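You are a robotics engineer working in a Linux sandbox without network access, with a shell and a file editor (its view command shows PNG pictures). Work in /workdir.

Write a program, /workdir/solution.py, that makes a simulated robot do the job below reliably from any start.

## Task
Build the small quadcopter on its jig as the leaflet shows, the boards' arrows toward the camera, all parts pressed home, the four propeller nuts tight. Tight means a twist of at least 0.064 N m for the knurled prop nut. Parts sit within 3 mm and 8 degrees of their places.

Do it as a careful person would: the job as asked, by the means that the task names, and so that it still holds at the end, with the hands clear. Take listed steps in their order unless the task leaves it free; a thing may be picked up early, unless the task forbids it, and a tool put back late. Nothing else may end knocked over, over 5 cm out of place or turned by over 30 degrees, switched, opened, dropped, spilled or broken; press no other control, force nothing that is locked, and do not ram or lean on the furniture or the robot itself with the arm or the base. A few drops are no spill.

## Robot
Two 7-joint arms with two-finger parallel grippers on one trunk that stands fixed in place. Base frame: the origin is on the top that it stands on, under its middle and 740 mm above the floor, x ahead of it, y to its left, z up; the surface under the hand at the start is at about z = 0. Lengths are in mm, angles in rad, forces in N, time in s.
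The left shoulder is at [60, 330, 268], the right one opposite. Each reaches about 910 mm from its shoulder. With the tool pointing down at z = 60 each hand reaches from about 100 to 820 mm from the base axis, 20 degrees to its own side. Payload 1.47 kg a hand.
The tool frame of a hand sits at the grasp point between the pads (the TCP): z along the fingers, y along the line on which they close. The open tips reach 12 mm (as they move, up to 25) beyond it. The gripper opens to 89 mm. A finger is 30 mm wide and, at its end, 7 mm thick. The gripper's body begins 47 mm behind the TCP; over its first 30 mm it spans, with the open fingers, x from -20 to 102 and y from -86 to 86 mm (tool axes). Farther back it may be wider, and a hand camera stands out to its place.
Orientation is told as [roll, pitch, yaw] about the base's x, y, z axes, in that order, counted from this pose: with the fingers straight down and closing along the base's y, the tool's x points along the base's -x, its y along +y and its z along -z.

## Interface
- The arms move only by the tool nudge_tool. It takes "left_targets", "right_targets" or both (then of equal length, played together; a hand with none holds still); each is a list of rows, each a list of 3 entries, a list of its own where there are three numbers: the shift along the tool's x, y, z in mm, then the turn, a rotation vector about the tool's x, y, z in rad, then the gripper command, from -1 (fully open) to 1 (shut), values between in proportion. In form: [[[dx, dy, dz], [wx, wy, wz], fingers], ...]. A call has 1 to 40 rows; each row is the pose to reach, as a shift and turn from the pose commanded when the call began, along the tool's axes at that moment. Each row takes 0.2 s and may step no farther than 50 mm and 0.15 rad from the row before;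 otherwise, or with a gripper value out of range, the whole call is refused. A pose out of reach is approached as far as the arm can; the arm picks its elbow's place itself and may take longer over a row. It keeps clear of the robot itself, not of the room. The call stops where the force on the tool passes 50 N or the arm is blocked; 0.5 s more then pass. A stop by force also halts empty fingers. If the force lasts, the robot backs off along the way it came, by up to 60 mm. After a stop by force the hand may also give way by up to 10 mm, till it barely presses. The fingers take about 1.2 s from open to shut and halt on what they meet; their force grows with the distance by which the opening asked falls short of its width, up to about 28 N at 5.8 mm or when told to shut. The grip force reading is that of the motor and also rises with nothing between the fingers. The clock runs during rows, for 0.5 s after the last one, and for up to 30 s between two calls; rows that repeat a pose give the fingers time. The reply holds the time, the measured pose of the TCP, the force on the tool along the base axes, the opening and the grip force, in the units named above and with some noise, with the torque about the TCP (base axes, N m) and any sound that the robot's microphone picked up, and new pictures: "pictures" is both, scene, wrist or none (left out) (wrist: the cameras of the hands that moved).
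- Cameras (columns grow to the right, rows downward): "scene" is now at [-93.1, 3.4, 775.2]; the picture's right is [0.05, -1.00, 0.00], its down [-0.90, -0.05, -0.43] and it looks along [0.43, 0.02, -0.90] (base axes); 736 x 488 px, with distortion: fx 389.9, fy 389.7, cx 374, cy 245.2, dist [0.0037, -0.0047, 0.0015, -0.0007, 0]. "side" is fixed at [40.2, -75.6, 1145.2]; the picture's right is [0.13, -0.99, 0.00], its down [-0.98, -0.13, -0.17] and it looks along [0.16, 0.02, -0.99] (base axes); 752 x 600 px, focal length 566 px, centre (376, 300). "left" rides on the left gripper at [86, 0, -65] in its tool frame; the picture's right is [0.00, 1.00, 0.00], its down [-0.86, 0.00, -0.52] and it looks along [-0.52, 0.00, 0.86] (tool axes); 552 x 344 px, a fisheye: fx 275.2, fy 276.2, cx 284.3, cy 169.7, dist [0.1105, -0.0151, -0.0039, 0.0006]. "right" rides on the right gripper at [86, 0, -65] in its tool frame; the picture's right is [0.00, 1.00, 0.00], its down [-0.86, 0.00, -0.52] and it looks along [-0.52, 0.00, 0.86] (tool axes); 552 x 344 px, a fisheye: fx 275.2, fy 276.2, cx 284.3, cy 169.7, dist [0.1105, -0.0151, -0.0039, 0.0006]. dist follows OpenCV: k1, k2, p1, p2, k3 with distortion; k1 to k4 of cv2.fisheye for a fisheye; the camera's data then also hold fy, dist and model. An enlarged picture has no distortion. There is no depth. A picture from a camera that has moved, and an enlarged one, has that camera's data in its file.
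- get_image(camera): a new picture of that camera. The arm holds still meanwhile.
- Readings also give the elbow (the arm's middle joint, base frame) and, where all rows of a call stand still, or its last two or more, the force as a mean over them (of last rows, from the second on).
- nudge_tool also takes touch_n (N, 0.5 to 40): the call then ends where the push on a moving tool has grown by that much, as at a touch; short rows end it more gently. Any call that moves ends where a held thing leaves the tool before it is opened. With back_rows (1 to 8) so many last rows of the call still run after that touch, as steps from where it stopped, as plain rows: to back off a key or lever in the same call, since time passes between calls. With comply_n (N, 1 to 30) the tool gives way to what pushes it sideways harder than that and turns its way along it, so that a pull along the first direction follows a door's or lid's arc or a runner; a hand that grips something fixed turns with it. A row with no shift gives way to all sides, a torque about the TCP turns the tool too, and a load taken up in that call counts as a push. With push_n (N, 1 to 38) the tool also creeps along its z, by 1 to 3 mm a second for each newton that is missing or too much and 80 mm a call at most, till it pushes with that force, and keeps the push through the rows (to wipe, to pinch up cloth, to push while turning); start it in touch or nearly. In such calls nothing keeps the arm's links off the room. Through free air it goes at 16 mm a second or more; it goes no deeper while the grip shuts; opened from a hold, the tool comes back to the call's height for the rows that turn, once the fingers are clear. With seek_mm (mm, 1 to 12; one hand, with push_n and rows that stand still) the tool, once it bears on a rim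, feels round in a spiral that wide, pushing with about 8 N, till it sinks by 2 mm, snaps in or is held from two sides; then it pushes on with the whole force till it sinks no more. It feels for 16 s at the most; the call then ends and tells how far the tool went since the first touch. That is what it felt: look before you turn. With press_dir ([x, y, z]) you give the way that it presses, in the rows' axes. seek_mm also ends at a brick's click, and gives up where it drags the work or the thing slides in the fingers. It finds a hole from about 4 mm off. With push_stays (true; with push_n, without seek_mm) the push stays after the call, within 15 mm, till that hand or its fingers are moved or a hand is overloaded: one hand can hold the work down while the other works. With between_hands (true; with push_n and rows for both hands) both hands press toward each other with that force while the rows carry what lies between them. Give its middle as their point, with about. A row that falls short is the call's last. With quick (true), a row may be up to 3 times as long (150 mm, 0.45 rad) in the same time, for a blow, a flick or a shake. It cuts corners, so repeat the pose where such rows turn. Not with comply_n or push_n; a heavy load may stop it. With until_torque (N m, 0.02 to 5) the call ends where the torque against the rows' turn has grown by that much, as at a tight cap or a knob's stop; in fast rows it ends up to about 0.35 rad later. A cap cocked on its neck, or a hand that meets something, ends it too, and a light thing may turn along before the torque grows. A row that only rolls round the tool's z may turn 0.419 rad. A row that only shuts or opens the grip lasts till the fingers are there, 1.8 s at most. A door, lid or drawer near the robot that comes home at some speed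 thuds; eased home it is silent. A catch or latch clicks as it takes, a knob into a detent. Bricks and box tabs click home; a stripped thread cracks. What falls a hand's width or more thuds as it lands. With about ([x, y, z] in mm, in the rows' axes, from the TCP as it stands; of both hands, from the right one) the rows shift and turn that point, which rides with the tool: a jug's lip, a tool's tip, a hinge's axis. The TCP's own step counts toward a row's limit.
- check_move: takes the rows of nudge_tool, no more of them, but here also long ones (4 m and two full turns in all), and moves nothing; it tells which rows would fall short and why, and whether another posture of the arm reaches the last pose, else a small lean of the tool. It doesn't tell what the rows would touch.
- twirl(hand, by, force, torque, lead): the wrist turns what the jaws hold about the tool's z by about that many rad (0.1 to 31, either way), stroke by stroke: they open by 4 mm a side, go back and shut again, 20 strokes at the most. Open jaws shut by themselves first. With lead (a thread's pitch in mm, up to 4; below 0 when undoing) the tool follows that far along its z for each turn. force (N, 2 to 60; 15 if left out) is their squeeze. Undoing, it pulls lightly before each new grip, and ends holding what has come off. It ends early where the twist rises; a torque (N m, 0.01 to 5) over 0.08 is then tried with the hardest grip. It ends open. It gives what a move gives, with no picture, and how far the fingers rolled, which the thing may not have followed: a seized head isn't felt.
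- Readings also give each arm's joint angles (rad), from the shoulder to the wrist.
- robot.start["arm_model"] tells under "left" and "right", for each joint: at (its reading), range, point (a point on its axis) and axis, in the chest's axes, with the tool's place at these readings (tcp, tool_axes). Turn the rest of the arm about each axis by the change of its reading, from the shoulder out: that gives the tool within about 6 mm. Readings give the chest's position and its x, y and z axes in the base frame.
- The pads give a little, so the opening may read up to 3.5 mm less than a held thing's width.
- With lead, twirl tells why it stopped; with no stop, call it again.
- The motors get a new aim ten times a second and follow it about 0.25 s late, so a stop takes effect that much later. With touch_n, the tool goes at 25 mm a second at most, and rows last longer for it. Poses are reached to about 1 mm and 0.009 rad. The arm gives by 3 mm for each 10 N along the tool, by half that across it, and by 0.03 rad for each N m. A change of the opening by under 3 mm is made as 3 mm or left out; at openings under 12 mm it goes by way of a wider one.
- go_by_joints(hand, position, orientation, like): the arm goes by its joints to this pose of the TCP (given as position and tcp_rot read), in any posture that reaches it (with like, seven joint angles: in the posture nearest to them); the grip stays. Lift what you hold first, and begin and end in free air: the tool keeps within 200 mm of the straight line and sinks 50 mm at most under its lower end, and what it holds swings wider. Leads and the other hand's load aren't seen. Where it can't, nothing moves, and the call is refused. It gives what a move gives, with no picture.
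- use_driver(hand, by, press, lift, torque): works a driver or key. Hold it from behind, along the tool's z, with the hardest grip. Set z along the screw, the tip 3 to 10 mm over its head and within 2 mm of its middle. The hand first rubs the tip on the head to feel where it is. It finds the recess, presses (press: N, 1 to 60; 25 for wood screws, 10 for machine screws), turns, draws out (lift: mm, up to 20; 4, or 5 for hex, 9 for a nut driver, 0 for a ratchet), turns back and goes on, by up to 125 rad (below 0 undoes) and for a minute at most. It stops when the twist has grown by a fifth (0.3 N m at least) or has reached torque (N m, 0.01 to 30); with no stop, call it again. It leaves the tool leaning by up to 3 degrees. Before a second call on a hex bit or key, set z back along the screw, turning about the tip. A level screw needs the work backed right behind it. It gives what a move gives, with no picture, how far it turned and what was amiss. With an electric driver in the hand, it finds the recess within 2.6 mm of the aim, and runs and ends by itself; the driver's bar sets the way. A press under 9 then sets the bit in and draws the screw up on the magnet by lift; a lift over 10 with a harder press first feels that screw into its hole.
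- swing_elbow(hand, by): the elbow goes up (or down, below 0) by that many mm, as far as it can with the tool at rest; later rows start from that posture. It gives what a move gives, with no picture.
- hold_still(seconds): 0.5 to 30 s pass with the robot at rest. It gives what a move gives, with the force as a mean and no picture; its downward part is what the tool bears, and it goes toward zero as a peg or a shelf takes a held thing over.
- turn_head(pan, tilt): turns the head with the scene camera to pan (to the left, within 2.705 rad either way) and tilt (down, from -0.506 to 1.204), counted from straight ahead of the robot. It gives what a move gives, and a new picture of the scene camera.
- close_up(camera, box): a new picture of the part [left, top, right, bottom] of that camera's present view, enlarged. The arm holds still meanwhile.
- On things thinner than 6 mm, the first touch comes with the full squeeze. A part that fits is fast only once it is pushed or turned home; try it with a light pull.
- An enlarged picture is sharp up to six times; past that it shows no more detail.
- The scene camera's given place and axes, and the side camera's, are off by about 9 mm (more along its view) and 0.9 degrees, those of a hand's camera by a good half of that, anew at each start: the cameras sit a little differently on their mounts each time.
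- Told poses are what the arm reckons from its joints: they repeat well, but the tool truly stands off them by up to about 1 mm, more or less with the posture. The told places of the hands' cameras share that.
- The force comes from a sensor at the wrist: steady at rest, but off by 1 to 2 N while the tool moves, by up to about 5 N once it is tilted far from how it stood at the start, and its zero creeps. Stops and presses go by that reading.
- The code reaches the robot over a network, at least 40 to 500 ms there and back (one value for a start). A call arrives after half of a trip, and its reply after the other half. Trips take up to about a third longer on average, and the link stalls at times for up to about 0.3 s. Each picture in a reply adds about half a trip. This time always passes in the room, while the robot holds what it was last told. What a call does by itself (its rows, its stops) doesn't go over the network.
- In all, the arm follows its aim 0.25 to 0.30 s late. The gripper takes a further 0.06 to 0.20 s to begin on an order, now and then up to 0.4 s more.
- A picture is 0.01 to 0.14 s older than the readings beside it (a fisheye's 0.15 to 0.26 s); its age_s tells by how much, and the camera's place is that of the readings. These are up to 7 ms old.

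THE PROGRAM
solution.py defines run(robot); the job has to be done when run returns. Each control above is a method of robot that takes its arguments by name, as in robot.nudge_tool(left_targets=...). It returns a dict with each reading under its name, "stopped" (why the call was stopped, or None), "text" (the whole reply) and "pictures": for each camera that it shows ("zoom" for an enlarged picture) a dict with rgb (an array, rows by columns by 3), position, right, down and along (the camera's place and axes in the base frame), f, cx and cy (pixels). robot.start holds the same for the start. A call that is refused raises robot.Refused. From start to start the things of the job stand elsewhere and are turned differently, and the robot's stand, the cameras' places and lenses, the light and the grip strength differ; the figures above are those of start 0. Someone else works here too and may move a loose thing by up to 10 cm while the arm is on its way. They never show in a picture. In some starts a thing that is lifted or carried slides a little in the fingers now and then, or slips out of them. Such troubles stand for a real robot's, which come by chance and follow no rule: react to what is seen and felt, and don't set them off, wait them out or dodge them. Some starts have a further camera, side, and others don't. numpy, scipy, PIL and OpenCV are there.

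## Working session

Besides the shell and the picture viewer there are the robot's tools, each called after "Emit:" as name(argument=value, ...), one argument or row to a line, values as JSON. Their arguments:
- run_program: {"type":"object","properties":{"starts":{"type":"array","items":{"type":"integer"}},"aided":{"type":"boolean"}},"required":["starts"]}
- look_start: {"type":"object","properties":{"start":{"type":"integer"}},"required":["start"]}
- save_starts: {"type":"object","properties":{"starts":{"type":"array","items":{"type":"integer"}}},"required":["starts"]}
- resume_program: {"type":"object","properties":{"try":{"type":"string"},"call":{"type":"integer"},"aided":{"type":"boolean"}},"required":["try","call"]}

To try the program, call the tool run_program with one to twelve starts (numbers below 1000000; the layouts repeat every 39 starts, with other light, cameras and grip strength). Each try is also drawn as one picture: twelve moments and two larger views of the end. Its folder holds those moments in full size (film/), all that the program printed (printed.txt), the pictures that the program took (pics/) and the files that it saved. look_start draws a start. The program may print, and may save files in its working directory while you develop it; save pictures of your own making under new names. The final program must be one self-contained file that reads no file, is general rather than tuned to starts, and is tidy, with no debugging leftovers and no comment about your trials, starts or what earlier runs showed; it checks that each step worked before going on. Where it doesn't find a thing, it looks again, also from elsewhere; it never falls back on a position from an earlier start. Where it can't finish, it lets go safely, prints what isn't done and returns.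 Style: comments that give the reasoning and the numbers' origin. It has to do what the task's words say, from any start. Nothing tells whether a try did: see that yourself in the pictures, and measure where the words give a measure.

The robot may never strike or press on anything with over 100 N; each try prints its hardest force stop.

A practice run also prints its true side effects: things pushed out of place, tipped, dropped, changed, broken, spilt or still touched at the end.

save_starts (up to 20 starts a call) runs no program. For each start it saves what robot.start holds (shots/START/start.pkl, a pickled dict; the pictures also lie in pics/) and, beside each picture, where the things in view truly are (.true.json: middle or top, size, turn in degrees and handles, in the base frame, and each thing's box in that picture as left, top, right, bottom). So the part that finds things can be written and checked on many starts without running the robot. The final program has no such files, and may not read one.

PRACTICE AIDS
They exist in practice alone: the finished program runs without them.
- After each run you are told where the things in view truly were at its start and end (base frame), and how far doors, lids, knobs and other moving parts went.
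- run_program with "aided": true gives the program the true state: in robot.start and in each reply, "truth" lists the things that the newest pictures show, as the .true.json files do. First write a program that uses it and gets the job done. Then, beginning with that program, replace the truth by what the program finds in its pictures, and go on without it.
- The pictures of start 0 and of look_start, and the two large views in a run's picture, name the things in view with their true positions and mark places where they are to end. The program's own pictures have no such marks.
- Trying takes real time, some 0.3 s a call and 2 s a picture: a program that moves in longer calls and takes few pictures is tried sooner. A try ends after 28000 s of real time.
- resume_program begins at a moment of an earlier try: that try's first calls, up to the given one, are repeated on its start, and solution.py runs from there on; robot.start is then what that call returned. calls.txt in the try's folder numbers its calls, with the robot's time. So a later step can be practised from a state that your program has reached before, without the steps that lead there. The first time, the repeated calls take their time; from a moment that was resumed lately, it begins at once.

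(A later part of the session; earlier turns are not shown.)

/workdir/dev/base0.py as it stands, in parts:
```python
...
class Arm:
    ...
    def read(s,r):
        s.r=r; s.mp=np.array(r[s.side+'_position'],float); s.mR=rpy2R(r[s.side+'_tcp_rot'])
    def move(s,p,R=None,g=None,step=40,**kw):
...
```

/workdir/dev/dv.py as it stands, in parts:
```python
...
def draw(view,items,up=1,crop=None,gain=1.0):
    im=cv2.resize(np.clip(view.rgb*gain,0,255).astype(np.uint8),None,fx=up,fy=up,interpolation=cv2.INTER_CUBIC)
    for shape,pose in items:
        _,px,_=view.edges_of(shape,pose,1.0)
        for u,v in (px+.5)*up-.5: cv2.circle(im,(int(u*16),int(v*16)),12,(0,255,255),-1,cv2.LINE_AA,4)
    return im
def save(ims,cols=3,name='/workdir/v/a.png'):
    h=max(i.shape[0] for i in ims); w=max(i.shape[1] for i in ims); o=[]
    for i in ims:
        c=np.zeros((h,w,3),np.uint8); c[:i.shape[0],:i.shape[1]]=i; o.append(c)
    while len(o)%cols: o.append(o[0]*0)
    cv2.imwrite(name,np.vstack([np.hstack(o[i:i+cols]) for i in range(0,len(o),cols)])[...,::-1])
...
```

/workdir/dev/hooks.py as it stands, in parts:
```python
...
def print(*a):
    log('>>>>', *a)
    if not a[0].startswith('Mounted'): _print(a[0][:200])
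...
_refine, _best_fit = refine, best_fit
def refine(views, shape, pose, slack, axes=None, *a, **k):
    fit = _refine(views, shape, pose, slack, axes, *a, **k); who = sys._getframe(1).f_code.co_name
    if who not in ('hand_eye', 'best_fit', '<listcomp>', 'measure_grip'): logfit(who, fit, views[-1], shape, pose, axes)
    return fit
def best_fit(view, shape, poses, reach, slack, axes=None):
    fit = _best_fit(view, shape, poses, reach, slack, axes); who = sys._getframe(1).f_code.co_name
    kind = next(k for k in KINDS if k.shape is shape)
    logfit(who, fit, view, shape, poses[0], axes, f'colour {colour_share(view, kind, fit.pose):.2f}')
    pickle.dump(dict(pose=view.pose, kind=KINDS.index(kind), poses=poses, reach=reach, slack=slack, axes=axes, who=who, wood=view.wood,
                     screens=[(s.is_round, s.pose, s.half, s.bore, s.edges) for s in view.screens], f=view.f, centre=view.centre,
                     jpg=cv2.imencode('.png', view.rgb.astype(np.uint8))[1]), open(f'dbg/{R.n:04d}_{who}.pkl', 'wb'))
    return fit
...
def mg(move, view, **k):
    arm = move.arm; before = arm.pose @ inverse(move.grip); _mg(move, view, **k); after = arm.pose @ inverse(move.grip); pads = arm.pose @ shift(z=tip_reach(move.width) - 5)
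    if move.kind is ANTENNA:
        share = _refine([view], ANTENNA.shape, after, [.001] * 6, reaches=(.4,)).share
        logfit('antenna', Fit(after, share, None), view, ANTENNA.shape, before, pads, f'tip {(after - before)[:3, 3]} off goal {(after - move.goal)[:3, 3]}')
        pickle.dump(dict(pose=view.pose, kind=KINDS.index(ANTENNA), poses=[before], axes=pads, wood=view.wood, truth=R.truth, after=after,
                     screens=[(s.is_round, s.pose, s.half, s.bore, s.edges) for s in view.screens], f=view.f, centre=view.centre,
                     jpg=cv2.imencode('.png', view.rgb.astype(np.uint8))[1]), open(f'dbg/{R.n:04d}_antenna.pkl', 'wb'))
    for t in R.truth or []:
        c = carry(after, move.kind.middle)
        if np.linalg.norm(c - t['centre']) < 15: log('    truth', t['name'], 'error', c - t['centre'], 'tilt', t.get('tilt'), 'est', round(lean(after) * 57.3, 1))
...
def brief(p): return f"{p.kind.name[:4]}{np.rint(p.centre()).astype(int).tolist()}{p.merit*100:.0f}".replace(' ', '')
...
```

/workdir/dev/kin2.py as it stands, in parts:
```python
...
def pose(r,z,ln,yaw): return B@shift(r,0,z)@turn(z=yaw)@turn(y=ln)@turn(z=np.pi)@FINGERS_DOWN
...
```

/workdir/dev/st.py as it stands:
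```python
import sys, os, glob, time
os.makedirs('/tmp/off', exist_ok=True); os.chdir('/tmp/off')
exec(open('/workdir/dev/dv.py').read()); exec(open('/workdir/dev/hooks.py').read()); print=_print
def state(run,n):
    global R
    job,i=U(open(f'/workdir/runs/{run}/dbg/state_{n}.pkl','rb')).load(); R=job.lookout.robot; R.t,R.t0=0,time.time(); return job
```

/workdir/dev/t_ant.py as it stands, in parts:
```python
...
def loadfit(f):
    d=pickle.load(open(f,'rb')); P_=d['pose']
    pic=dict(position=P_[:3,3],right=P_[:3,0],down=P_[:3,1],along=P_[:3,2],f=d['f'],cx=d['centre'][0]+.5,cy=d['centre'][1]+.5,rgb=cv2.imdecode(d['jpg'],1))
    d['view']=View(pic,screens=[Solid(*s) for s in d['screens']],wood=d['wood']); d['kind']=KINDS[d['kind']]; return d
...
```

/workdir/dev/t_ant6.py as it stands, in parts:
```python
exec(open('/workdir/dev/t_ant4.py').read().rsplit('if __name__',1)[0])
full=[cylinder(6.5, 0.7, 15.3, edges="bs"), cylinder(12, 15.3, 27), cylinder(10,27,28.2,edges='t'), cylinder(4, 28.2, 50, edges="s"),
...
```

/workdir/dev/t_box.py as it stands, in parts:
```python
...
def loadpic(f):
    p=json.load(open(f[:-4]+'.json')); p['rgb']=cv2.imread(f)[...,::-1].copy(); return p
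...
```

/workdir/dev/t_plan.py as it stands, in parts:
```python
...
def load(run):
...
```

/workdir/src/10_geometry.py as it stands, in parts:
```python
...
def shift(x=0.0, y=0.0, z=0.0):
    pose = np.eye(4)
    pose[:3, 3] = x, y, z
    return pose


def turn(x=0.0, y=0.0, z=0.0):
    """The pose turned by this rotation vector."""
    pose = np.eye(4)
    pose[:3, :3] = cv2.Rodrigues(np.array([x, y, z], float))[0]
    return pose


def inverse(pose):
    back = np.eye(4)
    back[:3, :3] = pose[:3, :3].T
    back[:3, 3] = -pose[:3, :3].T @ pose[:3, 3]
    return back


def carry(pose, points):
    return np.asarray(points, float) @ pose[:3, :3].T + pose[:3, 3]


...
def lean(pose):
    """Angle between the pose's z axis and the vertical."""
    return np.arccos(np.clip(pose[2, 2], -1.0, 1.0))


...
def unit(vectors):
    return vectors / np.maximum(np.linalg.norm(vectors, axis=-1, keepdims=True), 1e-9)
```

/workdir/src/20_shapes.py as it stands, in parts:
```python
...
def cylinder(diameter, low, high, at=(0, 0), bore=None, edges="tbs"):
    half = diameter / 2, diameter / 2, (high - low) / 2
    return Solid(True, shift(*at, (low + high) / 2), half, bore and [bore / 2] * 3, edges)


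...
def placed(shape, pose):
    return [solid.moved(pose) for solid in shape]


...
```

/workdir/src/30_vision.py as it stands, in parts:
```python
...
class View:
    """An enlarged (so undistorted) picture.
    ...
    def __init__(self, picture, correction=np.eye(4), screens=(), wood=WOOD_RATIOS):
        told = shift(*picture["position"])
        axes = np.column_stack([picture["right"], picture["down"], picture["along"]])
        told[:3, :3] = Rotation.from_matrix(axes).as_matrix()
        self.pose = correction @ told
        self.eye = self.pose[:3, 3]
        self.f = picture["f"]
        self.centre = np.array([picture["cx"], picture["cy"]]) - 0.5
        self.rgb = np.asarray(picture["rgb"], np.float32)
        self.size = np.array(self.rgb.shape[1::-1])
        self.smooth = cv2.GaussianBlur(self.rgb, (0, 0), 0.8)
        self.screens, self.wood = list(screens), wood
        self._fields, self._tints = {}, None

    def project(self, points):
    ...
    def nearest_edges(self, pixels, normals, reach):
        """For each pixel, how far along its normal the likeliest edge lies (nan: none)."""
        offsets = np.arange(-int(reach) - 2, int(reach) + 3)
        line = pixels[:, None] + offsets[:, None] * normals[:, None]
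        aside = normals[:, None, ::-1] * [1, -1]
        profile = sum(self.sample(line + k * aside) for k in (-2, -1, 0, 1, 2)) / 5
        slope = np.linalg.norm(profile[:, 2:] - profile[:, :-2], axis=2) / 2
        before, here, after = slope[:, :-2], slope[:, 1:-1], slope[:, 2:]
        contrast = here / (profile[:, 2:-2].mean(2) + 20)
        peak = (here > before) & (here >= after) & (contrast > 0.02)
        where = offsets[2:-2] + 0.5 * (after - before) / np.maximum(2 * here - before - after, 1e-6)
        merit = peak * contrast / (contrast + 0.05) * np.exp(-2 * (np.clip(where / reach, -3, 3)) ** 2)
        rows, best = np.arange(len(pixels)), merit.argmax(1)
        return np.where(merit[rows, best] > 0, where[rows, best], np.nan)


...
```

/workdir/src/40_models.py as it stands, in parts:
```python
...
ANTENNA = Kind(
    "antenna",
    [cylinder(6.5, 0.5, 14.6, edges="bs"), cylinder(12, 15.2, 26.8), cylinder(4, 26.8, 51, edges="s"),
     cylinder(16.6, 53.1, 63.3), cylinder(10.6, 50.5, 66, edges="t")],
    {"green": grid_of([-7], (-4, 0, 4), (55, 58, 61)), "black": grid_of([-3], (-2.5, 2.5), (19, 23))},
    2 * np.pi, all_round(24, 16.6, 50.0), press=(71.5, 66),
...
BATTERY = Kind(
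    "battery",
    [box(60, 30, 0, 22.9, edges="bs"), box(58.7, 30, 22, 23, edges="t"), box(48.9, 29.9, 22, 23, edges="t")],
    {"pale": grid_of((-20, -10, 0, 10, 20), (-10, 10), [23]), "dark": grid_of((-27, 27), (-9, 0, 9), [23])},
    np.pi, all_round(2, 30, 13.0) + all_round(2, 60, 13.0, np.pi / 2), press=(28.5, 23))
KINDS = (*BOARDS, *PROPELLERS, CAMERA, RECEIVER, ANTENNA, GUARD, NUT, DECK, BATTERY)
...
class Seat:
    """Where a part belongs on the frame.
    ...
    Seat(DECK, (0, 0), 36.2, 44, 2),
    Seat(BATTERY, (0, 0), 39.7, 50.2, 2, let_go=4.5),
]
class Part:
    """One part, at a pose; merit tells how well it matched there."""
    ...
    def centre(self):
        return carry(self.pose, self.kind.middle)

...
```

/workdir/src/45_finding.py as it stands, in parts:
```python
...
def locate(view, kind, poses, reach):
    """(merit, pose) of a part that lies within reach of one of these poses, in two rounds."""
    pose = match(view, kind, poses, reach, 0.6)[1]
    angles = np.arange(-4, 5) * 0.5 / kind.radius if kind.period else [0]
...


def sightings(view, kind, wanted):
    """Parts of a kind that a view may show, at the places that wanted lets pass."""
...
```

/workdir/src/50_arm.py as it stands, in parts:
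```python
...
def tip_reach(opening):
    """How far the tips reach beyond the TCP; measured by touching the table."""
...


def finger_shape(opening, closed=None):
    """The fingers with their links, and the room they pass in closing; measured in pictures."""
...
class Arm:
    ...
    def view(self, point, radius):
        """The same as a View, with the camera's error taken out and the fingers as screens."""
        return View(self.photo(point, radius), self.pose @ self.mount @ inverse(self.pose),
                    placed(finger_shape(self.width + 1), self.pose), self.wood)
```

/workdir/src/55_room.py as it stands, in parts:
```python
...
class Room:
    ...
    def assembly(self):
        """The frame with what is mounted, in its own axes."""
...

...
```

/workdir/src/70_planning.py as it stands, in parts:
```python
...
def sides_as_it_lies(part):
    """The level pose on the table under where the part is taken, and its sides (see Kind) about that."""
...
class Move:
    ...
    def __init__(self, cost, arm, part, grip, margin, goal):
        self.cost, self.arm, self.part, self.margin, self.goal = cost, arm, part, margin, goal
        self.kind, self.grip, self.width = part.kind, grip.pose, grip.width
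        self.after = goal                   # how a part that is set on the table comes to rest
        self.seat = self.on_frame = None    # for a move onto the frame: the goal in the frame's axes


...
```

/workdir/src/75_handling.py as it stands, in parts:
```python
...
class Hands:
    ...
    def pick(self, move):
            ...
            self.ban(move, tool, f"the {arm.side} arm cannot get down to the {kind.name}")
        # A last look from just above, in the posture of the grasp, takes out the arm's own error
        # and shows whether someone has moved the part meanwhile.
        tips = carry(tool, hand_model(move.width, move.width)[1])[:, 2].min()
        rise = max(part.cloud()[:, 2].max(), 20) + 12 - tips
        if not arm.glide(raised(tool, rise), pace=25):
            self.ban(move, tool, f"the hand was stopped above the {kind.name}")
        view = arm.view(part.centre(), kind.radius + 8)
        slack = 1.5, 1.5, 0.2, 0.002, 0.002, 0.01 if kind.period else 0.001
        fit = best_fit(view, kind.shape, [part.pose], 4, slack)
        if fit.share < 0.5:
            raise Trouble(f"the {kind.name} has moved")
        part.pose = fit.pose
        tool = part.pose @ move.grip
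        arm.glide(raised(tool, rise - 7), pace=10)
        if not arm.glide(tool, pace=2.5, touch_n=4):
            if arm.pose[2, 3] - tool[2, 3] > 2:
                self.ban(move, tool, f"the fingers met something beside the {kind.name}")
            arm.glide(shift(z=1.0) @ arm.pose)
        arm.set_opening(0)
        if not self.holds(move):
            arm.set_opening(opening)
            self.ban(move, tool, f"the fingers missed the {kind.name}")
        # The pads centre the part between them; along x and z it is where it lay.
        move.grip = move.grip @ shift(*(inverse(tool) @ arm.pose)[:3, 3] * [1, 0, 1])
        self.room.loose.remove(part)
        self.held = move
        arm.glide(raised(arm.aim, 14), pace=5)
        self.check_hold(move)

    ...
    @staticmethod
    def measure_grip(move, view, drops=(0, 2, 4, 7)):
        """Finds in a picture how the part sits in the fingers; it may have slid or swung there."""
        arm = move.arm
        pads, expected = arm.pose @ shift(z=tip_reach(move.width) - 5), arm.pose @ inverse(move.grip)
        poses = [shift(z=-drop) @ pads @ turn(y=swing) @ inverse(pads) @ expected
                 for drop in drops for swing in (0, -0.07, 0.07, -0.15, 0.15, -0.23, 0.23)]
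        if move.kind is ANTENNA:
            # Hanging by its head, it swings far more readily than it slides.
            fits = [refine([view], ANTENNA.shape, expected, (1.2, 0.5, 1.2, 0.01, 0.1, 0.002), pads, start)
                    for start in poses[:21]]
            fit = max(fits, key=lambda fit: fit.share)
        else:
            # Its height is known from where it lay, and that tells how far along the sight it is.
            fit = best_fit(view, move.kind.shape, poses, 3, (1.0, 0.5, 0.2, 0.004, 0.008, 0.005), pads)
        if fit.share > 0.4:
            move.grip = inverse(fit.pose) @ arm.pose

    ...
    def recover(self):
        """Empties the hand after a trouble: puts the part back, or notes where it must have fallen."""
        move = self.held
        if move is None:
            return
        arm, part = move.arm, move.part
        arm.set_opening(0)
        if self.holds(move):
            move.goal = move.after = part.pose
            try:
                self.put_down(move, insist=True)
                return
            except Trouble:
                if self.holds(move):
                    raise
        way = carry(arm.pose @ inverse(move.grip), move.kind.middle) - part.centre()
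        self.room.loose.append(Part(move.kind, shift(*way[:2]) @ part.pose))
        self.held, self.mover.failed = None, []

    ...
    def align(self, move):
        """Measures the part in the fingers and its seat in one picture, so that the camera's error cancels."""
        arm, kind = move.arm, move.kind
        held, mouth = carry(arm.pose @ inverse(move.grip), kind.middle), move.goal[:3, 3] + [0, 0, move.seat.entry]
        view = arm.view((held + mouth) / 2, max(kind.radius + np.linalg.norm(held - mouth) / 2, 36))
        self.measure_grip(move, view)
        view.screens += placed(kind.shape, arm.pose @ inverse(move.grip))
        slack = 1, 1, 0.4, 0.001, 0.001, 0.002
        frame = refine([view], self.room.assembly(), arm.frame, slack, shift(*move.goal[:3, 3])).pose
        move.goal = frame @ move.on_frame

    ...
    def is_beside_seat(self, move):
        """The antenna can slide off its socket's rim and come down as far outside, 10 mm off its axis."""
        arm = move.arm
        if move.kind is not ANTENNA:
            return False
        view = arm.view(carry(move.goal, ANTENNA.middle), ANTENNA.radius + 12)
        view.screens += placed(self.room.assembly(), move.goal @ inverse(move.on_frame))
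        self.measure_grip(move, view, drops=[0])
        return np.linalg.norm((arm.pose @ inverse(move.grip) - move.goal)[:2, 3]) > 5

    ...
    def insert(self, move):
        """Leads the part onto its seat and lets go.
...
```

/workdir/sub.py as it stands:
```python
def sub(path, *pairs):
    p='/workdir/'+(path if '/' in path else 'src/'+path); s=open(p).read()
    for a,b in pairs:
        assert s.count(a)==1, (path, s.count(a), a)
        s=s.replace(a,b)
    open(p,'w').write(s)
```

```bash
cd /workdir && python3 - <<'EOF'
import sys; sys.path.insert(0,'/workdir')
from sub import sub
sub('30_vision.py',
("""        self.smooth = cv2.GaussianBlur(self.rgb, (0, 0), 0.8)
""","""        self.smooth = cv2.GaussianBlur(self.rgb, (0, 0), 0.8)
        rows = cv2.blur(self.smooth, (5, 1))
        self.noise = np.median(np.linalg.norm(rows[2:] - rows[:-2], axis=2)) / 2     # the slope of plain patches
"""),
("""        peak = (here > before) & (here >= after) & (contrast > 0.02)
""","""        peak = (here > before) & (here >= after) & (contrast > 0.02) & (here > 3 * self.noise)
"""))
sub('40_models.py',
("""    [cylinder(6.5, 0.5, 14.6, edges="bs"), cylinder(12, 15.2, 26.8), cylinder(4, 26.8, 51, edges="s"),
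     cylinder(16.6, 53.1, 63.3), cylinder(10.6, 50.5, 66, edges="t")],
""","""    [cylinder(6.5, 0.7, 15.3, edges="bs"), cylinder(12, 15.3, 27), cylinder(10, 27, 28.2, edges="t"),
     cylinder(4, 28.2, 50, edges="s"), cylinder(16.6, 52.9, 63), cylinder(10, 50, 66, edges="tb")],
"""),
("""    Seat(BATTERY, (0, 0), 39.7, 50.2, 2, let_go=4.5),""","""    Seat(BATTERY, (0, 0), 40.9, 50.2, 2, let_go=3.5),"""))
sub('50_arm.py',
("placed(finger_shape(self.width + 1), self.pose)","placed(finger_shape(self.width + 3), self.pose)"))
sub('70_planning.py',
("""        self.after = goal                   # how a part that is set on the table comes to rest
""","""        self.taken = grip.pose              # the grip before the part could slide in the fingers
        self.after = goal                   # how a part that is set on the table comes to rest
"""))
sub('75_handling.py',
("""        move.grip = move.grip @ shift(*(inverse(tool) @ arm.pose)[:3, 3] * [1, 0, 1])
""","""        move.grip = move.taken = move.grip @ shift(*(inverse(tool) @ arm.pose)[:3, 3] * [1, 0, 1])
"""),
("""    def measure_grip(move, view, drops=(0, 2, 4, 7)):
        \"\"\"Finds in a picture how the part sits in the fingers; it may have slid or swung there.\"\"\"
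        arm = move.arm
        pads, expected = arm.pose @ shift(z=tip_reach(move.width) - 5), arm.pose @ inverse(move.grip)
        poses = [shift(z=-drop) @ pads @ turn(y=swing) @ inverse(pads) @ expected
                 for drop in drops for swing in (0, -0.07, 0.07, -0.15, 0.15, -0.23, 0.23)]
        if move.kind is ANTENNA:
            # Hanging by its head, it swings far more readily than it slides.
            fits = [refine([view], ANTENNA.shape, expected, (1.2, 0.5, 1.2, 0.01, 0.1, 0.002), pads, start)
                    for start in poses[:21]]
            fit = max(fits, key=lambda fit: fit.share)
        else:
            # Its height is known from where it lay, and that tells how far along the sight it is.
            fit = best_fit(view, move.kind.shape, poses, 3, (1.0, 0.5, 0.2, 0.004, 0.008, 0.005), pads)
        if fit.share > 0.4:
""","""    def measure_grip(move, view):
        \"\"\"Finds in a picture how the part sits in the fingers; it may have slid or swung there.\"\"\"
        arm = move.arm
        pads, expected = arm.pose @ shift(z=tip_reach(move.width) - 5), arm.pose @ inverse(move.taken)
        poses = [shift(z=-drop) @ pads @ turn(y=swing) @ inverse(pads) @ expected
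                 for drop in (0, 2, -2, 4, 7) for swing in (0, -0.07, 0.07, -0.15, 0.15, -0.23, 0.23)]
        if move.kind is ANTENNA:
            # Hanging by its head, it swings far more readily than it slides.
            fits = [refine([view], ANTENNA.shape, expected, (0.4, 0.5, 0.4, 0.01, 0.1, 0.002), pads, start)
                    for start in poses[:21]]
            fit = max(fits, key=lambda fit: fit.share)
        else:
            fit = best_fit(view, move.kind.shape, poses, 3, (1.0, 0.5, 0.5, 0.004, 0.008, 0.005), pads)
            # A picture tells the distance poorly. Unless the part has plainly slid, its height tells that.
            sight = unit(carry(fit.pose, move.kind.middle) - view.eye)
            slid = (carry(fit.pose, move.kind.middle) - carry(expected, move.kind.middle))[2]
            if abs(slid) < 2.5:
                fit.pose = shift(*-sight * slid / sight[2]) @ fit.pose
        if fit.share > 0.4:
"""),
("""        slack = 1, 1, 0.4, 0.001, 0.001, 0.002
        frame = refine([view], self.room.assembly(), arm.frame, slack, shift(*move.goal[:3, 3])).pose
""","""        # The battery's seat is the deck, which has some play on its pins.
        shape = self.room.mounted[-1].shape() if kind is BATTERY else self.room.assembly()
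        frame = refine([view], shape, arm.frame, (1, 1, 0.4, 0.001, 0.001, 0.002), shift(*move.goal[:3, 3])).pose
"""),
("        self.measure_grip(move, view, drops=[0])\n","        self.measure_grip(move, view)\n"),
("""        way = carry(arm.pose @ inverse(move.grip), move.kind.middle) - part.centre()
""","""        print(f"The {move.kind.name} has fallen out of the fingers.")
        way = carry(arm.pose @ inverse(move.grip), move.kind.middle) - part.centre()
"""))
EOF
sed -i 's/before = arm.pose @ inverse(move.grip); _mg/before = arm.pose @ inverse(move.taken); _mg/' dev/hooks.py
export OMP_NUM_THREADS=1 OPENBLAS_NUM_THREADS=1; python3 dev/t_ant6.py | cut -c1-220
```

```text
024_start75/dbg/0550 | 0.83 tip -11.2 sl  0.1  2.4 riv 0.70  -6.1 | 0.84 tip -10.2 sl  0.9  1.4 riv 0.69  -5.8 | 0.71 tip -10.2 sl  1.0  1.4 riv 0.53  -4.8 
025_start53/dbg/0076 | 0.74 tip   0.4 sl -0.7 -0.3 riv 0.58   4.1 | 0.75 tip   0.4 sl -0.5 -0.5 riv 0.51  -3.7 | 0.65 tip   0.3 sl -0.4 -0.5 riv 0.30   3.6 0.4
025_start53/dbg/0079 | 0.75 tip   0.9 sl -0.3 -0.7 riv 0.60  -5.3 | 0.74 tip   0.9 sl -0.4 -0.6 riv 0.44  -4.3 | 0.74 tip   0.8 sl -0.4 -0.6 riv 0.35   6.6 -0.2
025_start55/dbg/0096 | 0.84 tip   0.6 sl -0.5  0.3 riv 0.64   7.0 | 0.84 tip   0.7 sl -0.2  0.0 riv 0.64  -3.4 | 0.83 tip   0.8 sl -0.1 -0.1 riv 0.42   6.5 -0.5
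025_start55/dbg/0099 | 0.91 tip   0.7 sl -0.1  0.4 riv 0.56  -5.7 | 0.91 tip   0.7 sl -0.0  0.3 riv 0.55  -4.7 | 0.91 tip   0.7 sl  0.1  0.2 riv 0.45  11.0 -0.4
025_start57/dbg/0079 | 0.85 tip   0.7 sl -0.3 -1.0 riv 0.68   5.7 | 0.85 tip   0.6 sl -0.6 -0.8 riv 0.58   5.3 | 0.82 tip   0.5 sl -0.5 -0.8 riv 0.36  -9.1 -1.1
025_start57/dbg/0082 | 0.83 tip   0.8 sl  0.1 -0.7 riv 0.61   4.2 | 0.83 tip   0.7 sl -0.1 -0.6 riv 0.61   4.1 | 0.83 tip   0.7 sl -0.0 -0.6 riv 0.47   5.8 -1.4
025_start75/dbg/0050 | 0.84 tip  -4.0 sl -0.5  1.8 riv 0.58   0.0 | 0.84 tip  -3.8 sl  0.5  0.9 riv 0.61  -0.4 | 0.83 tip  -3.9 sl  0.5  0.9 riv 0.35  -8.7 -3.7
025_start75/dbg/0053 | 0.84 tip  -0.4 sl  0.2  0.6 riv 0.53  10.0 | 0.83 tip  -0.4 sl  0.3  0.5 riv 0.54  10.1 | 0.85 tip  -0.4 sl  0.3  0.6 riv 0.47  10.3 -2.2
026_start61/dbg/0422 | 0.84 tip   0.6 sl  0.3 -0.1 riv 0.57   6.7 | 0.84 tip   0.6 sl  0.1  0.0 riv 0.60   4.5 | 0.80 tip   0.5 sl  0.1  0.1 riv 0.37   6.0 
026_start61/dbg/0425 | 0.88 tip   1.0 sl -0.3  0.1 riv 0.64   8.0 | 0.88 tip   1.0 sl -0.2  0.1 riv 0.60   7.5 | 0.89 tip   0.9 sl -0.2  0.1 riv 0.48  12.0 
026_start68/dbg/0750 | 0.78 tip   0.5 sl  0.4  0.5 riv 0.64   7.3 | 0.78 tip   0.5 sl  0.4  0.4 riv 0.53   6.6 | 0.75 tip   0.6 sl  0.5  0.4 riv 0.41   6.9 
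026_start68/dbg/0753 | 0.76 tip   0.4 sl  0.8 -0.0 riv 0.59   5.9 | 0.76 tip   0.3 sl  0.6  0.2 riv 0.59   6.0 | 0.77 tip   0.3 sl  0.6  0.2 riv 0.58   5.7 
028_start58/dbg/0371 | 0.81 tip  -0.7 sl  0.7 -0.3 riv 0.57   3.1 | 0.78 tip  -0.8 sl  0.3  0.1 riv 0.52   8.3 | 0.73 tip  -0.9 sl  0.4  0.1 riv 0.39  -6.9 
028_start58/dbg/0374 | 0.89 tip  -0.1 sl  0.4 -0.2 riv 0.68   6.3 | 0.88 tip  -0.1 sl  0.4 -0.1 riv 0.65   6.6 | 0.83 tip  -0.2 sl  0.3 -0.1 riv 0.46   6.7 
028_start65/dbg/0381 | 0.77 tip   1.3 sl  0.6  0.5 riv 0.58   6.0 | 0.77 tip   1.3 sl  0.5  0.5 riv 0.53   6.4 | 0.69 tip   1.2 sl  0.6  0.5 riv 0.48   4.3 
028_start65/dbg/0384 | 0.78 tip   1.5 sl  0.9 -0.3 riv 0.50   6.6 | 0.76 tip   1.5 sl  0.5 -0.0 riv 0.46   5.8 | 0.73 tip   1.4 sl  0.5 -0.0 riv 0.38  10.3 
028_start72/dbg/0325 | 0.72 tip  -0.2 sl -0.6 -0.5 riv 0.58   4.4 | 0.73 tip  -0.4 sl -0.6 -0.6 riv 0.52   4.8 | 0.65 tip  -0.3 sl -0.5 -0.6 riv 0.30  -5.5 
028_start72/dbg/0328 | 0.73 tip  -0.6 sl -0.9 -0.2 riv 0.55  -3.7 | 0.73 tip  -0.6 sl -0.7 -0.4 riv 0.56   2.8 | 0.73 tip  -0.6 sl -0.7 -0.4 riv 0.38   2.4 
028_start73/dbg/0341 | 0.77 tip   1.2 sl  0.4  1.2 riv 0.59   8.4 | 0.75 tip   1.3 sl  0.5  1.0 riv 0.60   8.8 | 0.68 tip   1.1 sl  0.7  0.9 riv 0.40  12.1 
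028_start73/dbg/0345 | 0.75 tip   1.5 sl  0.8  0.9 riv 0.65   6.7 | 0.75 tip   1.6 sl  0.8  0.9 riv 0.58   8.3 | 0.70 tip   1.3 sl  0.9  0.8 riv 0.37   9.0 
028_start73/dbg/0349 | 0.75 tip   0.8 sl  0.7  0.9 riv 0.60   7.2 | 0.75 tip   1.5 sl  0.7  0.8 riv 0.56   8.3 | 0.65 tip   1.3 sl  0.8  0.8 riv 0.37   8.5 
028_start73/dbg/0353 | 0.78 tip   0.8 sl  0.8  1.0 riv 0.61   7.1 | 0.76 tip   1.1 sl  0.8  0.9 riv 0.54   8.7 | 0.67 tip   0.9 sl  0.8  0.9 riv 0.36  12.3 
028_start73/dbg/0356 | 0.83 tip   0.6 sl  1.0  0.8 riv 0.62  -5.0 | 0.83 tip   0.7 sl  0.9  0.9 riv 0.59  -2.4 | 0.84 tip   0.7 sl  0.9  0.9 riv 0.53  -2.5 
```

```bash
cd /workdir && python3 - <<'EOF'
import sys; sys.path.insert(0,'/workdir')
from sub import sub
sub('75_handling.py',
("""            # A picture tells the distance poorly. Unless the part has plainly slid, its height tells that.
            sight = unit(carry(fit.pose, move.kind.middle) - view.eye)
            slid = (carry(fit.pose, move.kind.middle) - carry(expected, move.kind.middle))[2]
            if abs(slid) < 2.5:
                fit.pose = shift(*-sight * slid / sight[2]) @ fit.pose
""","""            # A picture tells distance poorly. Unless the part has plainly slid, it is as deep in the fingers as before.
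            middle, fingers = carry(fit.pose, move.kind.middle), pads[:3, 2]
            sight, slid = middle - view.eye, (middle - carry(expected, move.kind.middle)) @ fingers
            if abs(slid) < 2.5:
                fit.pose = shift(*-sight * slid / (sight @ fingers)) @ fit.pose
"""))
EOF
cat > dev/t_ant7.py <<'EOF'
exec(open('/workdir/dev/t_ant.py').read().split("if __name__")[0])
NEW=ANTENNA.shape
OLD=[cylinder(6.5, 0.5, 14.6, edges="bs"), cylinder(12, 15.2, 26.8), cylinder(4, 26.8, 51, edges="s"), cylinder(16.6, 53.1, 63.3), cylinder(10.6, 50.5, 66, edges="t")]
for f in sorted(glob.glob('/workdir/runs/02[1-9]*/dbg/*_pick.pkl')):
    d=pickle.load(open(f,'rb'))
    if KINDS[d['kind']] is not ANTENNA: continue
    d=loadfit(f); v=d['view']; p=d['poses'][0]; out=f[14:34]
    for sh in (OLD,NEW):
        ANTENNA.shape=sh
        fit=_best_fit(v,sh,d['poses'],d['reach'],d['slack'],d['axes'])
        out+=f' | {fit.share:.2f} {(fit.pose-p)[:3,3]} merit {locate(v,ANTENNA,[fit.pose],4)[0]:.2f}'
    print(out)
for run in sorted(glob.glob('/workdir/runs/02[68]*')):
    n=min(int(f.split('_')[-1][:-4]) for f in glob.glob(run+'/dbg/state_*.pkl')); job=state(run[14:],n)
    a=[p for p in job.mover.room.loose if p.kind is ANTENNA]; out=run[14:]
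    tiles=[loadpic(f) for f in sorted(glob.glob(run+'/pics/0[012]?_zoom.png'))[:10]][1:]
    for sh in (OLD,NEW):
        ANTENNA.shape=sh; found=[]
        for t in tiles:
            v=View(t,job.lookout.scene_correction,wood=job.lookout.scene_wood)
            found+=sightings(v,ANTENNA,job.mover.room.on_table)
        found.sort(key=lambda p:-p.merit); rival=[p for p in found if np.linalg.norm(p.centre()-found[0].centre())>40]
        out+=f' | {brief(found[0])} rival {brief(rival[0]) if rival else None}'
    print(out,[brief(p) for p in a])
EOF
export OMP_NUM_THREADS=1 OPENBLAS_NUM_THREADS=1; python3 dev/t_ant7.py
```

```text
021_start102/dbg/050 | 0.87 [ 0.19 -0.17  0.09] merit 0.73 | 0.86 [0.13 0.02 0.36] merit 0.69
021_start102/dbg/053 | 0.83 [ 0.49 -1.21  0.02] merit 0.74 | 0.95 [ 0.54 -1.21  0.24] merit 0.76
021_start129/dbg/053 | 0.76 [ 0.35 -0.29  0.2 ] merit 0.53 | 0.79 [ 0.48 -0.21  0.38] merit 0.53
021_start129/dbg/057 | 0.81 [-0.06  0.02  0.11] merit 0.71 | 0.88 [ 0.02 -0.1   0.36] merit 0.75
024_start66/dbg/0089 | 0.52 [-0.3  -1.43  0.02] merit 0.55 | 0.45 [-0.35 -1.58  0.11] merit 0.57
024_start66/dbg/0244 | 0.76 [-0.1   0.21 -0.02] merit 0.73 | 0.91 [-0.08  0.27  0.08] merit 0.77
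024_start67/dbg/0510 | 0.13 [ 0.24 -0.12 -0.  ] merit 0.04 | 0.15 [ 0.27  0.04 -0.  ] merit 0.04
024_start67/dbg/0546 | 0.62 [-0.05  0.11  0.54] merit 0.67 | 0.64 [-0.32 -1.47  0.33] merit 0.69
024_start67/dbg/0573 | 0.75 [ 0.83  1.63 -0.09] merit 0.73 | 0.94 [ 0.84  1.69 -0.07] merit 0.79
024_start75/dbg/0490 | 0.83 [-0.06 -2.38 -0.05] merit 0.72 | 0.93 [-0.02 -2.5   0.3 ] merit 0.74
024_start75/dbg/0541 | 0.85 [0.41 0.09 0.06] merit 0.74 | 0.92 [0.49 0.2  0.35] merit 0.74
024_start83/dbg/0039 | 0.48 [-0.24 -0.35  0.07] merit 0.42 | 0.43 [-0.13 -0.24 -0.07] merit 0.41
024_start83/dbg/0229 | 0.77 [-0.21 -0.04 -0.08] merit 0.70 | 0.93 [-0.2  -0.12 -0.05] merit 0.80
025_start53/dbg/0031 | 0.87 [-0.27  0.25 -0.22] merit 0.46 | 0.87 [-0.31  0.37 -0.04] merit 0.44
025_start53/dbg/0066 | 0.79 [1.1  0.06 0.14] merit 0.73 | 0.85 [1.03 0.16 0.38] merit 0.75
025_start55/dbg/0036 | 0.84 [-0.39  0.27 -0.08] merit 0.16 | 0.82 [-0.33  0.15  0.09] merit 0.15
025_start55/dbg/0063 | 0.59 [0.12 1.25 0.07] merit 0.50 | 0.56 [0.1  1.16 0.09] merit 0.52
025_start55/dbg/0088 | 0.76 [-0.54  0.35 -0.12] merit 0.68 | 0.96 [-0.53  0.27 -0.08] merit 0.76
025_start57/dbg/0043 | 0.70 [-0.01  0.32  0.15] merit 0.42 | 0.55 [-0.02  0.29  0.19] merit 0.38
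025_start57/dbg/0070 | 0.76 [ 0.16 -1.29  0.12] merit 0.69 | 0.94 [ 0.15 -1.27  0.24] merit 0.77
025_start75/dbg/0041 | 0.84 [-0.03 -2.46  0.17] merit 0.71 | 0.90 [ 0.01 -2.6   0.42] merit 0.73
026_start61/dbg/0388 | 0.90 [ 0.94 -0.1   0.17] merit 0.79 | 0.87 [ 1.08 -0.1   0.29] merit 0.77
026_start61/dbg/0413 | 0.78 [-0.37 -0.28  0.05] merit 0.73 | 0.95 [-0.35 -0.29  0.25] merit 0.80
026_start68/dbg/0742 | 0.76 [-0.1   0.44 -0.07] merit 0.71 | 0.91 [-0.11  0.44 -0.03] merit 0.78
028_start58/dbg/0335 | 0.83 [-0.43 -0.34  0.25] merit 0.81 | 0.85 [-0.47 -0.34  0.42] merit 0.79
028_start58/dbg/0361 | 0.85 [-0.05 -0.42  0.02] merit 0.73 | 0.95 [ 0.04 -0.5   0.34] merit 0.80
028_start65/dbg/0372 | 0.78 [ 0.15 -0.71 -0.13] merit 0.69 | 0.90 [ 0.19 -0.89  0.18] merit 0.75
028_start72/dbg/0290 | 0.73 [0.2  0.15 0.02] merit 0.67 | 0.78 [0.17 0.08 0.21] merit 0.67
028_start72/dbg/0317 | 0.76 [ 0.04  0.46 -0.07] merit 0.62 | 0.88 [-0.04  0.49  0.09] merit 0.68
028_start73/dbg/0305 | 0.79 [-0.05 -0.05  0.2 ] merit 0.74 | 0.82 [-0.07  0.05  0.12] merit 0.71
028_start73/dbg/0333 | 0.79 [-0.91 -0.32  0.06] merit 0.73 | 0.90 [-1.06 -0.23  0.36] merit 0.76
026_start61 | ante[316,-258,11]39 rival ante[361,-464,7]29 | ante[318,-258,12]37 rival ante[374,-476,11]33 ['ante[316,-258,11]39']
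026_start68 | ante[302,-308,7]52 rival ante[370,-409,11]33 | ante[302,-308,7]54 rival ante[357,-396,7]31 ['ante[303,-308,7]76']
028_start58 | ante[212,-216,7]63 rival ante[128,-156,7]20 | ante[212,-216,7]64 rival ante[139,-148,11]20 ['ante[212,-216,7]60']
028_start65 | ante[202,-108,7]62 rival ante[365,-404,7]28 | ante[203,-107,7]59 rival ante[360,-399,7]33 ['ante[203,-108,7]65']
028_start72 | ante[448,-339,7]53 rival ante[367,-408,11]32 | ante[449,-339,7]48 rival ante[362,-402,7]33 ['ante[448,-339,7]56']
028_start73 | ante[287,-72,7]63 rival ante[414,-212,11]18 | ante[287,-72,7]62 rival ante[413,-244,7]15 ['ante[287,-72,7]65']
```

```bash
cd /workdir && cat > dev/t_show.py <<'EOF'
exec(open('/workdir/dev/t_ant.py').read().split("if __name__")[0])
ims=[]
for a in sys.argv[1:]:
    run,n=a.split('/'); f=sorted(glob.glob(f'/workdir/runs/{run}/dbg/{int(n):04d}_*.pkl'))[0]
    d=loadfit(f); v=d['view']; k=d['kind']
    fit=_best_fit(v,k.shape,d['poses'],d['reach'],d['slack'],d['axes']); print(a,k.name,round(fit.share,2),'lean',round(lean(fit.pose)*57.3,1),fit.pose[:3,3])
    ims.append(cv2.resize(draw(v,[(k.shape,fit.pose)],gain=min(2.5,120/v.rgb.mean())),(500,500)))
save(ims,3)
EOF
export OMP_NUM_THREADS=1 OPENBLAS_NUM_THREADS=1; python3 dev/t_show.py 024_start66/89 024_start83/39 025_start55/63 025_start57/43 024_start67/546 025_start55/36
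```

```text
024_start66/89 antenna 0.45 lean 95.6 [173.7   47.69  15.52]
024_start83/39 antenna 0.43 lean 94.7 [ 304.98 -126.26   14.07]
025_start55/63 antenna 0.56 lean 97.0 [ 415.34 -123.22   16.85]
025_start57/43 antenna 0.55 lean 97.1 [ 393.56 -411.54   17.76]
024_start67/546 antenna 0.64 lean 85.8 [ 154.1  -208.42    4.98]
025_start55/36 antenna 0.82 lean 97.5 [ 395.23 -122.84   17.63]
```

View /workdir/v/a.png

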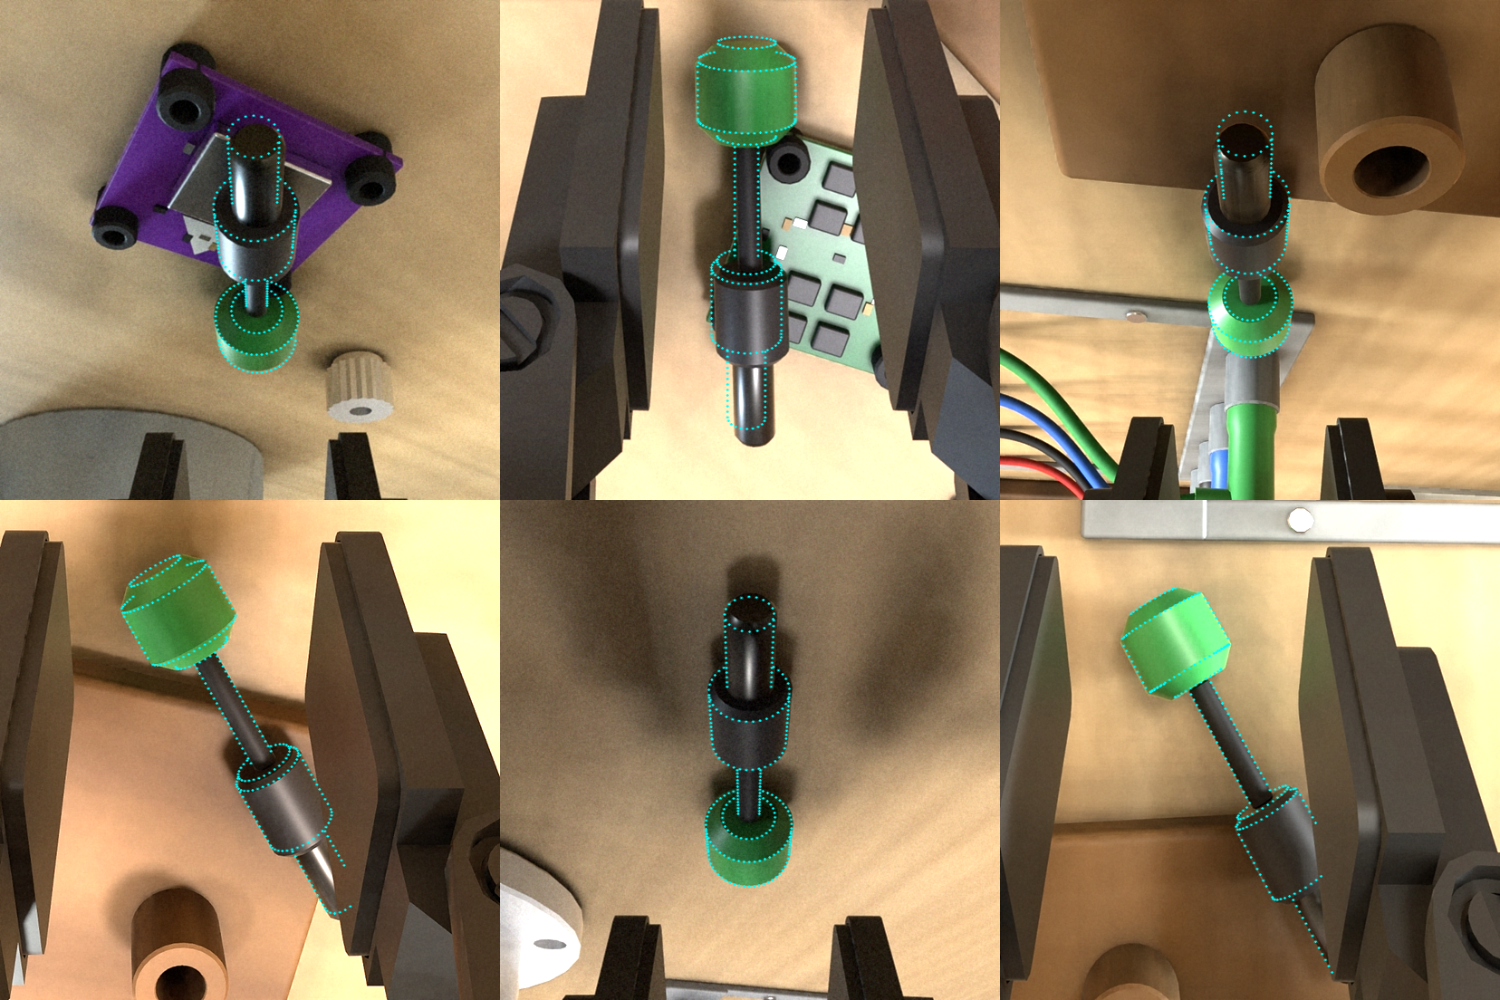

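```bash
cd /workdir && python3 - <<'EOF'
import sys; sys.path.insert(0,'/workdir')
from sub import sub
sub('75_handling.py',
("""        slack = 1.5, 1.5, 0.2, 0.002, 0.002, 0.01 if kind.period else 0.001
        fit = best_fit(view, kind.shape, [part.pose], 4, slack)
        if fit.share < 0.5:
""","""        slope = 0.02 if kind is ANTENNA else 0.002
        slack = 1.5, 1.5, 0.2, slope, slope, 0.01 if kind.period else 0.001
        fit = best_fit(view, kind.shape, [part.pose], 4, slack, shift(*(part.pose @ sides_as_it_lies(part)[0])[:3, 3]))
        if fit.share < 0.4:
"""))
EOF
cat > dev/t_ant8.py <<'EOF'
exec(open('/workdir/dev/t_ant.py').read().split("if __name__")[0])
for f in sorted(glob.glob('/workdir/runs/02[1-9]*/dbg/*_pick.pkl')):
    d=pickle.load(open(f,'rb'))
    if KINDS[d['kind']] is not ANTENNA: continue
    d=loadfit(f); v=d['view']; p=d['poses'][0]; out=f[14:34]+f' lean {lean(p)*57.3:.1f}'
    ax=shift(*(p@sides_as_it_lies(Part(ANTENNA,p))[0])[:3,3])
    for s in (0.002,0.02):
        fit=_best_fit(v,ANTENNA.shape,d['poses'],d['reach'],(1.5,1.5,.2,s,s,.01),ax)
        out+=f' | {fit.share:.2f} head {carry(fit.pose,[0,0,58])-carry(p,[0,0,58])} lean {lean(fit.pose)*57.3:.1f} roll {fit.pose[2,1]*57.3:.1f}'
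    print(out)
EOF
export OMP_NUM_THREADS=1 OPENBLAS_NUM_THREADS=1; python3 dev/t_ant8.py
```

```text
021_start102/dbg/050 lean 86.4 | 0.85 head [0.12 0.02 0.46] lean 86.3 roll 0.1 | 0.85 head [ 0.16 -0.09  0.39] lean 86.0 roll 0.1
021_start102/dbg/053 lean 86.3 | 0.95 head [ 0.53 -1.13  0.22] lean 86.4 roll -0.0 | 0.95 head [ 0.52 -1.13  0.14] lean 86.6 roll -0.1
021_start129/dbg/053 lean 86.5 | 0.78 head [ 0.62 -0.31  0.45] lean 86.5 roll 0.0 | 0.76 head [ 0.76 -0.17  0.52] lean 86.8 roll -0.1
021_start129/dbg/057 lean 85.9 | 0.89 head [ 0.06 -0.06  0.35] lean 86.0 roll -0.1 | 0.90 head [ 0.04 -0.03  0.13] lean 86.9 roll -0.1
024_start66/dbg/0089 lean 95.6 | 0.46 head [-0.51 -1.23  0.12] lean 95.6 roll 0.1 | 0.55 head [ 0.21 -0.73  0.26] lean 96.7 roll -0.0
024_start66/dbg/0244 lean 86.4 | 0.91 head [-0.05  0.24  0.09] lean 86.4 roll 0.0 | 0.91 head [-0.05  0.24  0.12] lean 86.3 roll 0.0
024_start67/dbg/0510 lean 86.8 | 0.16 head [ 0.27  0.04 -0.01] lean 86.8 roll -0.3 | 0.15 head [ 0.25 -0.08 -0.02] lean 86.7 roll -0.3
024_start67/dbg/0546 lean 85.9 | 0.65 head [-0.24 -1.35  0.42] lean 85.9 roll 0.0 | 0.70 head [-0.32 -0.69  0.6 ] lean 86.3 roll -0.1
024_start67/dbg/0573 lean 86.1 | 0.94 head [ 0.31  1.69 -0.05] lean 86.1 roll -0.0 | 0.95 head [ 0.31  1.69 -0.  ] lean 86.0 roll -0.1
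024_start75/dbg/0490 lean 86.7 | 0.92 head [ 0.02 -2.48  0.29] lean 86.8 roll -0.0 | 0.93 head [ 0.01 -2.46  0.14] lean 87.3 roll -0.1
024_start75/dbg/0541 lean 86.3 | 0.93 head [0.48 0.19 0.33] lean 86.4 roll -0.0 | 0.93 head [0.46 0.16 0.15] lean 87.2 roll 0.0
024_start83/dbg/0039 lean 94.7 | 0.44 head [-0.17 -0.17 -0.07] lean 94.7 roll -0.0 | 0.42 head [-0.12 -0.15 -0.06] lean 94.1 roll 0.0
024_start83/dbg/0229 lean 86.8 | 0.93 head [-0.17 -0.12 -0.05] lean 86.8 roll -0.1 | 0.93 head [-0.16 -0.12 -0.07] lean 86.9 roll -0.0
025_start53/dbg/0031 lean 86.2 | 0.87 head [-0.28  0.4  -0.05] lean 86.3 roll 0.0 | 0.86 head [-0.33  0.54  0.02] lean 86.6 roll 0.0
025_start53/dbg/0066 lean 86.0 | 0.86 head [0.85 0.04 0.38] lean 86.1 roll -0.0 | 0.92 head [ 0.87 -0.    0.19] lean 87.2 roll -0.2
025_start55/dbg/0036 lean 97.5 | 0.82 head [-0.39  0.13  0.09] lean 97.6 roll -0.1 | 0.89 head [-0.41  0.24 -0.01] lean 98.9 roll -0.1
025_start55/dbg/0063 lean 97.0 | 0.57 head [0.21 1.23 0.09] lean 97.0 roll -0.1 | 0.77 head [0.22 1.4  0.07] lean 98.9 roll 0.0
025_start55/dbg/0088 lean 85.8 | 0.96 head [-0.46  0.27 -0.08] lean 85.8 roll 0.0 | 0.96 head [-0.46  0.27 -0.06] lean 85.7 roll 0.0
025_start57/dbg/0043 lean 97.1 | 0.56 head [0.17 0.05 0.23] lean 97.2 roll -0.0 | 0.87 head [0.14 0.03 0.11] lean 100.1 roll 0.1
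025_start57/dbg/0070 lean 86.4 | 0.94 head [ 0.18 -1.29  0.22] lean 86.5 roll 0.0 | 0.93 head [ 0.17 -1.31  0.06] lean 87.0 roll 0.0
025_start75/dbg/0041 lean 85.9 | 0.92 head [ 0.03 -2.59  0.42] lean 86.0 roll 0.0 | 0.94 head [ 0.01 -2.54  0.13] lean 87.2 roll -0.1
026_start61/dbg/0388 lean 77.1 | 0.87 head [ 1.   -0.11  0.26] lean 77.1 roll 0.1 | 0.87 head [ 1.01 -0.11  0.27] lean 77.1 roll 0.1
026_start61/dbg/0413 lean 86.0 | 0.94 head [-0.35 -0.23  0.21] lean 86.1 roll 0.0 | 0.94 head [-0.37 -0.22  0.03] lean 86.6 roll 0.0
026_start68/dbg/0742 lean 86.6 | 0.91 head [-0.12  0.41 -0.01] lean 86.6 roll -0.0 | 0.91 head [-0.13  0.42  0.07] lean 86.3 roll 0.0
028_start58/dbg/0335 lean 86.6 | 0.86 head [-0.47 -0.39  0.36] lean 86.7 roll -0.0 | 0.85 head [-0.39 -0.38  0.2 ] lean 87.0 roll -0.1
028_start58/dbg/0361 lean 86.4 | 0.95 head [ 0.11 -0.38  0.32] lean 86.5 roll 0.0 | 0.95 head [ 0.09 -0.36  0.16] lean 87.0 roll 0.0
028_start65/dbg/0372 lean 86.6 | 0.90 head [ 0.21 -0.88  0.17] lean 86.6 roll -0.0 | 0.89 head [ 0.2  -0.86  0.07] lean 87.0 roll -0.0
028_start72/dbg/0290 lean 86.2 | 0.78 head [ 0.24 -0.04  0.22] lean 86.1 roll -0.0 | 0.78 head [ 0.22 -0.05  0.22] lean 85.9 roll -0.1
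028_start72/dbg/0317 lean 86.7 | 0.87 head [-0.13  0.33  0.08] lean 86.7 roll -0.0 | 0.86 head [-0.12  0.32 -0.  ] lean 87.0 roll -0.0
028_start73/dbg/0305 lean 86.6 | 0.81 head [-0.19  0.15  0.09] lean 86.6 roll -0.0 | 0.82 head [-0.18  0.12  0.13] lean 86.4 roll 0.0
028_start73/dbg/0333 lean 86.2 | 0.91 head [-1.03 -0.21  0.36] lean 86.3 roll 0.0 | 0.92 head [-1.   -0.24  0.17] lean 87.3 roll -0.0
```

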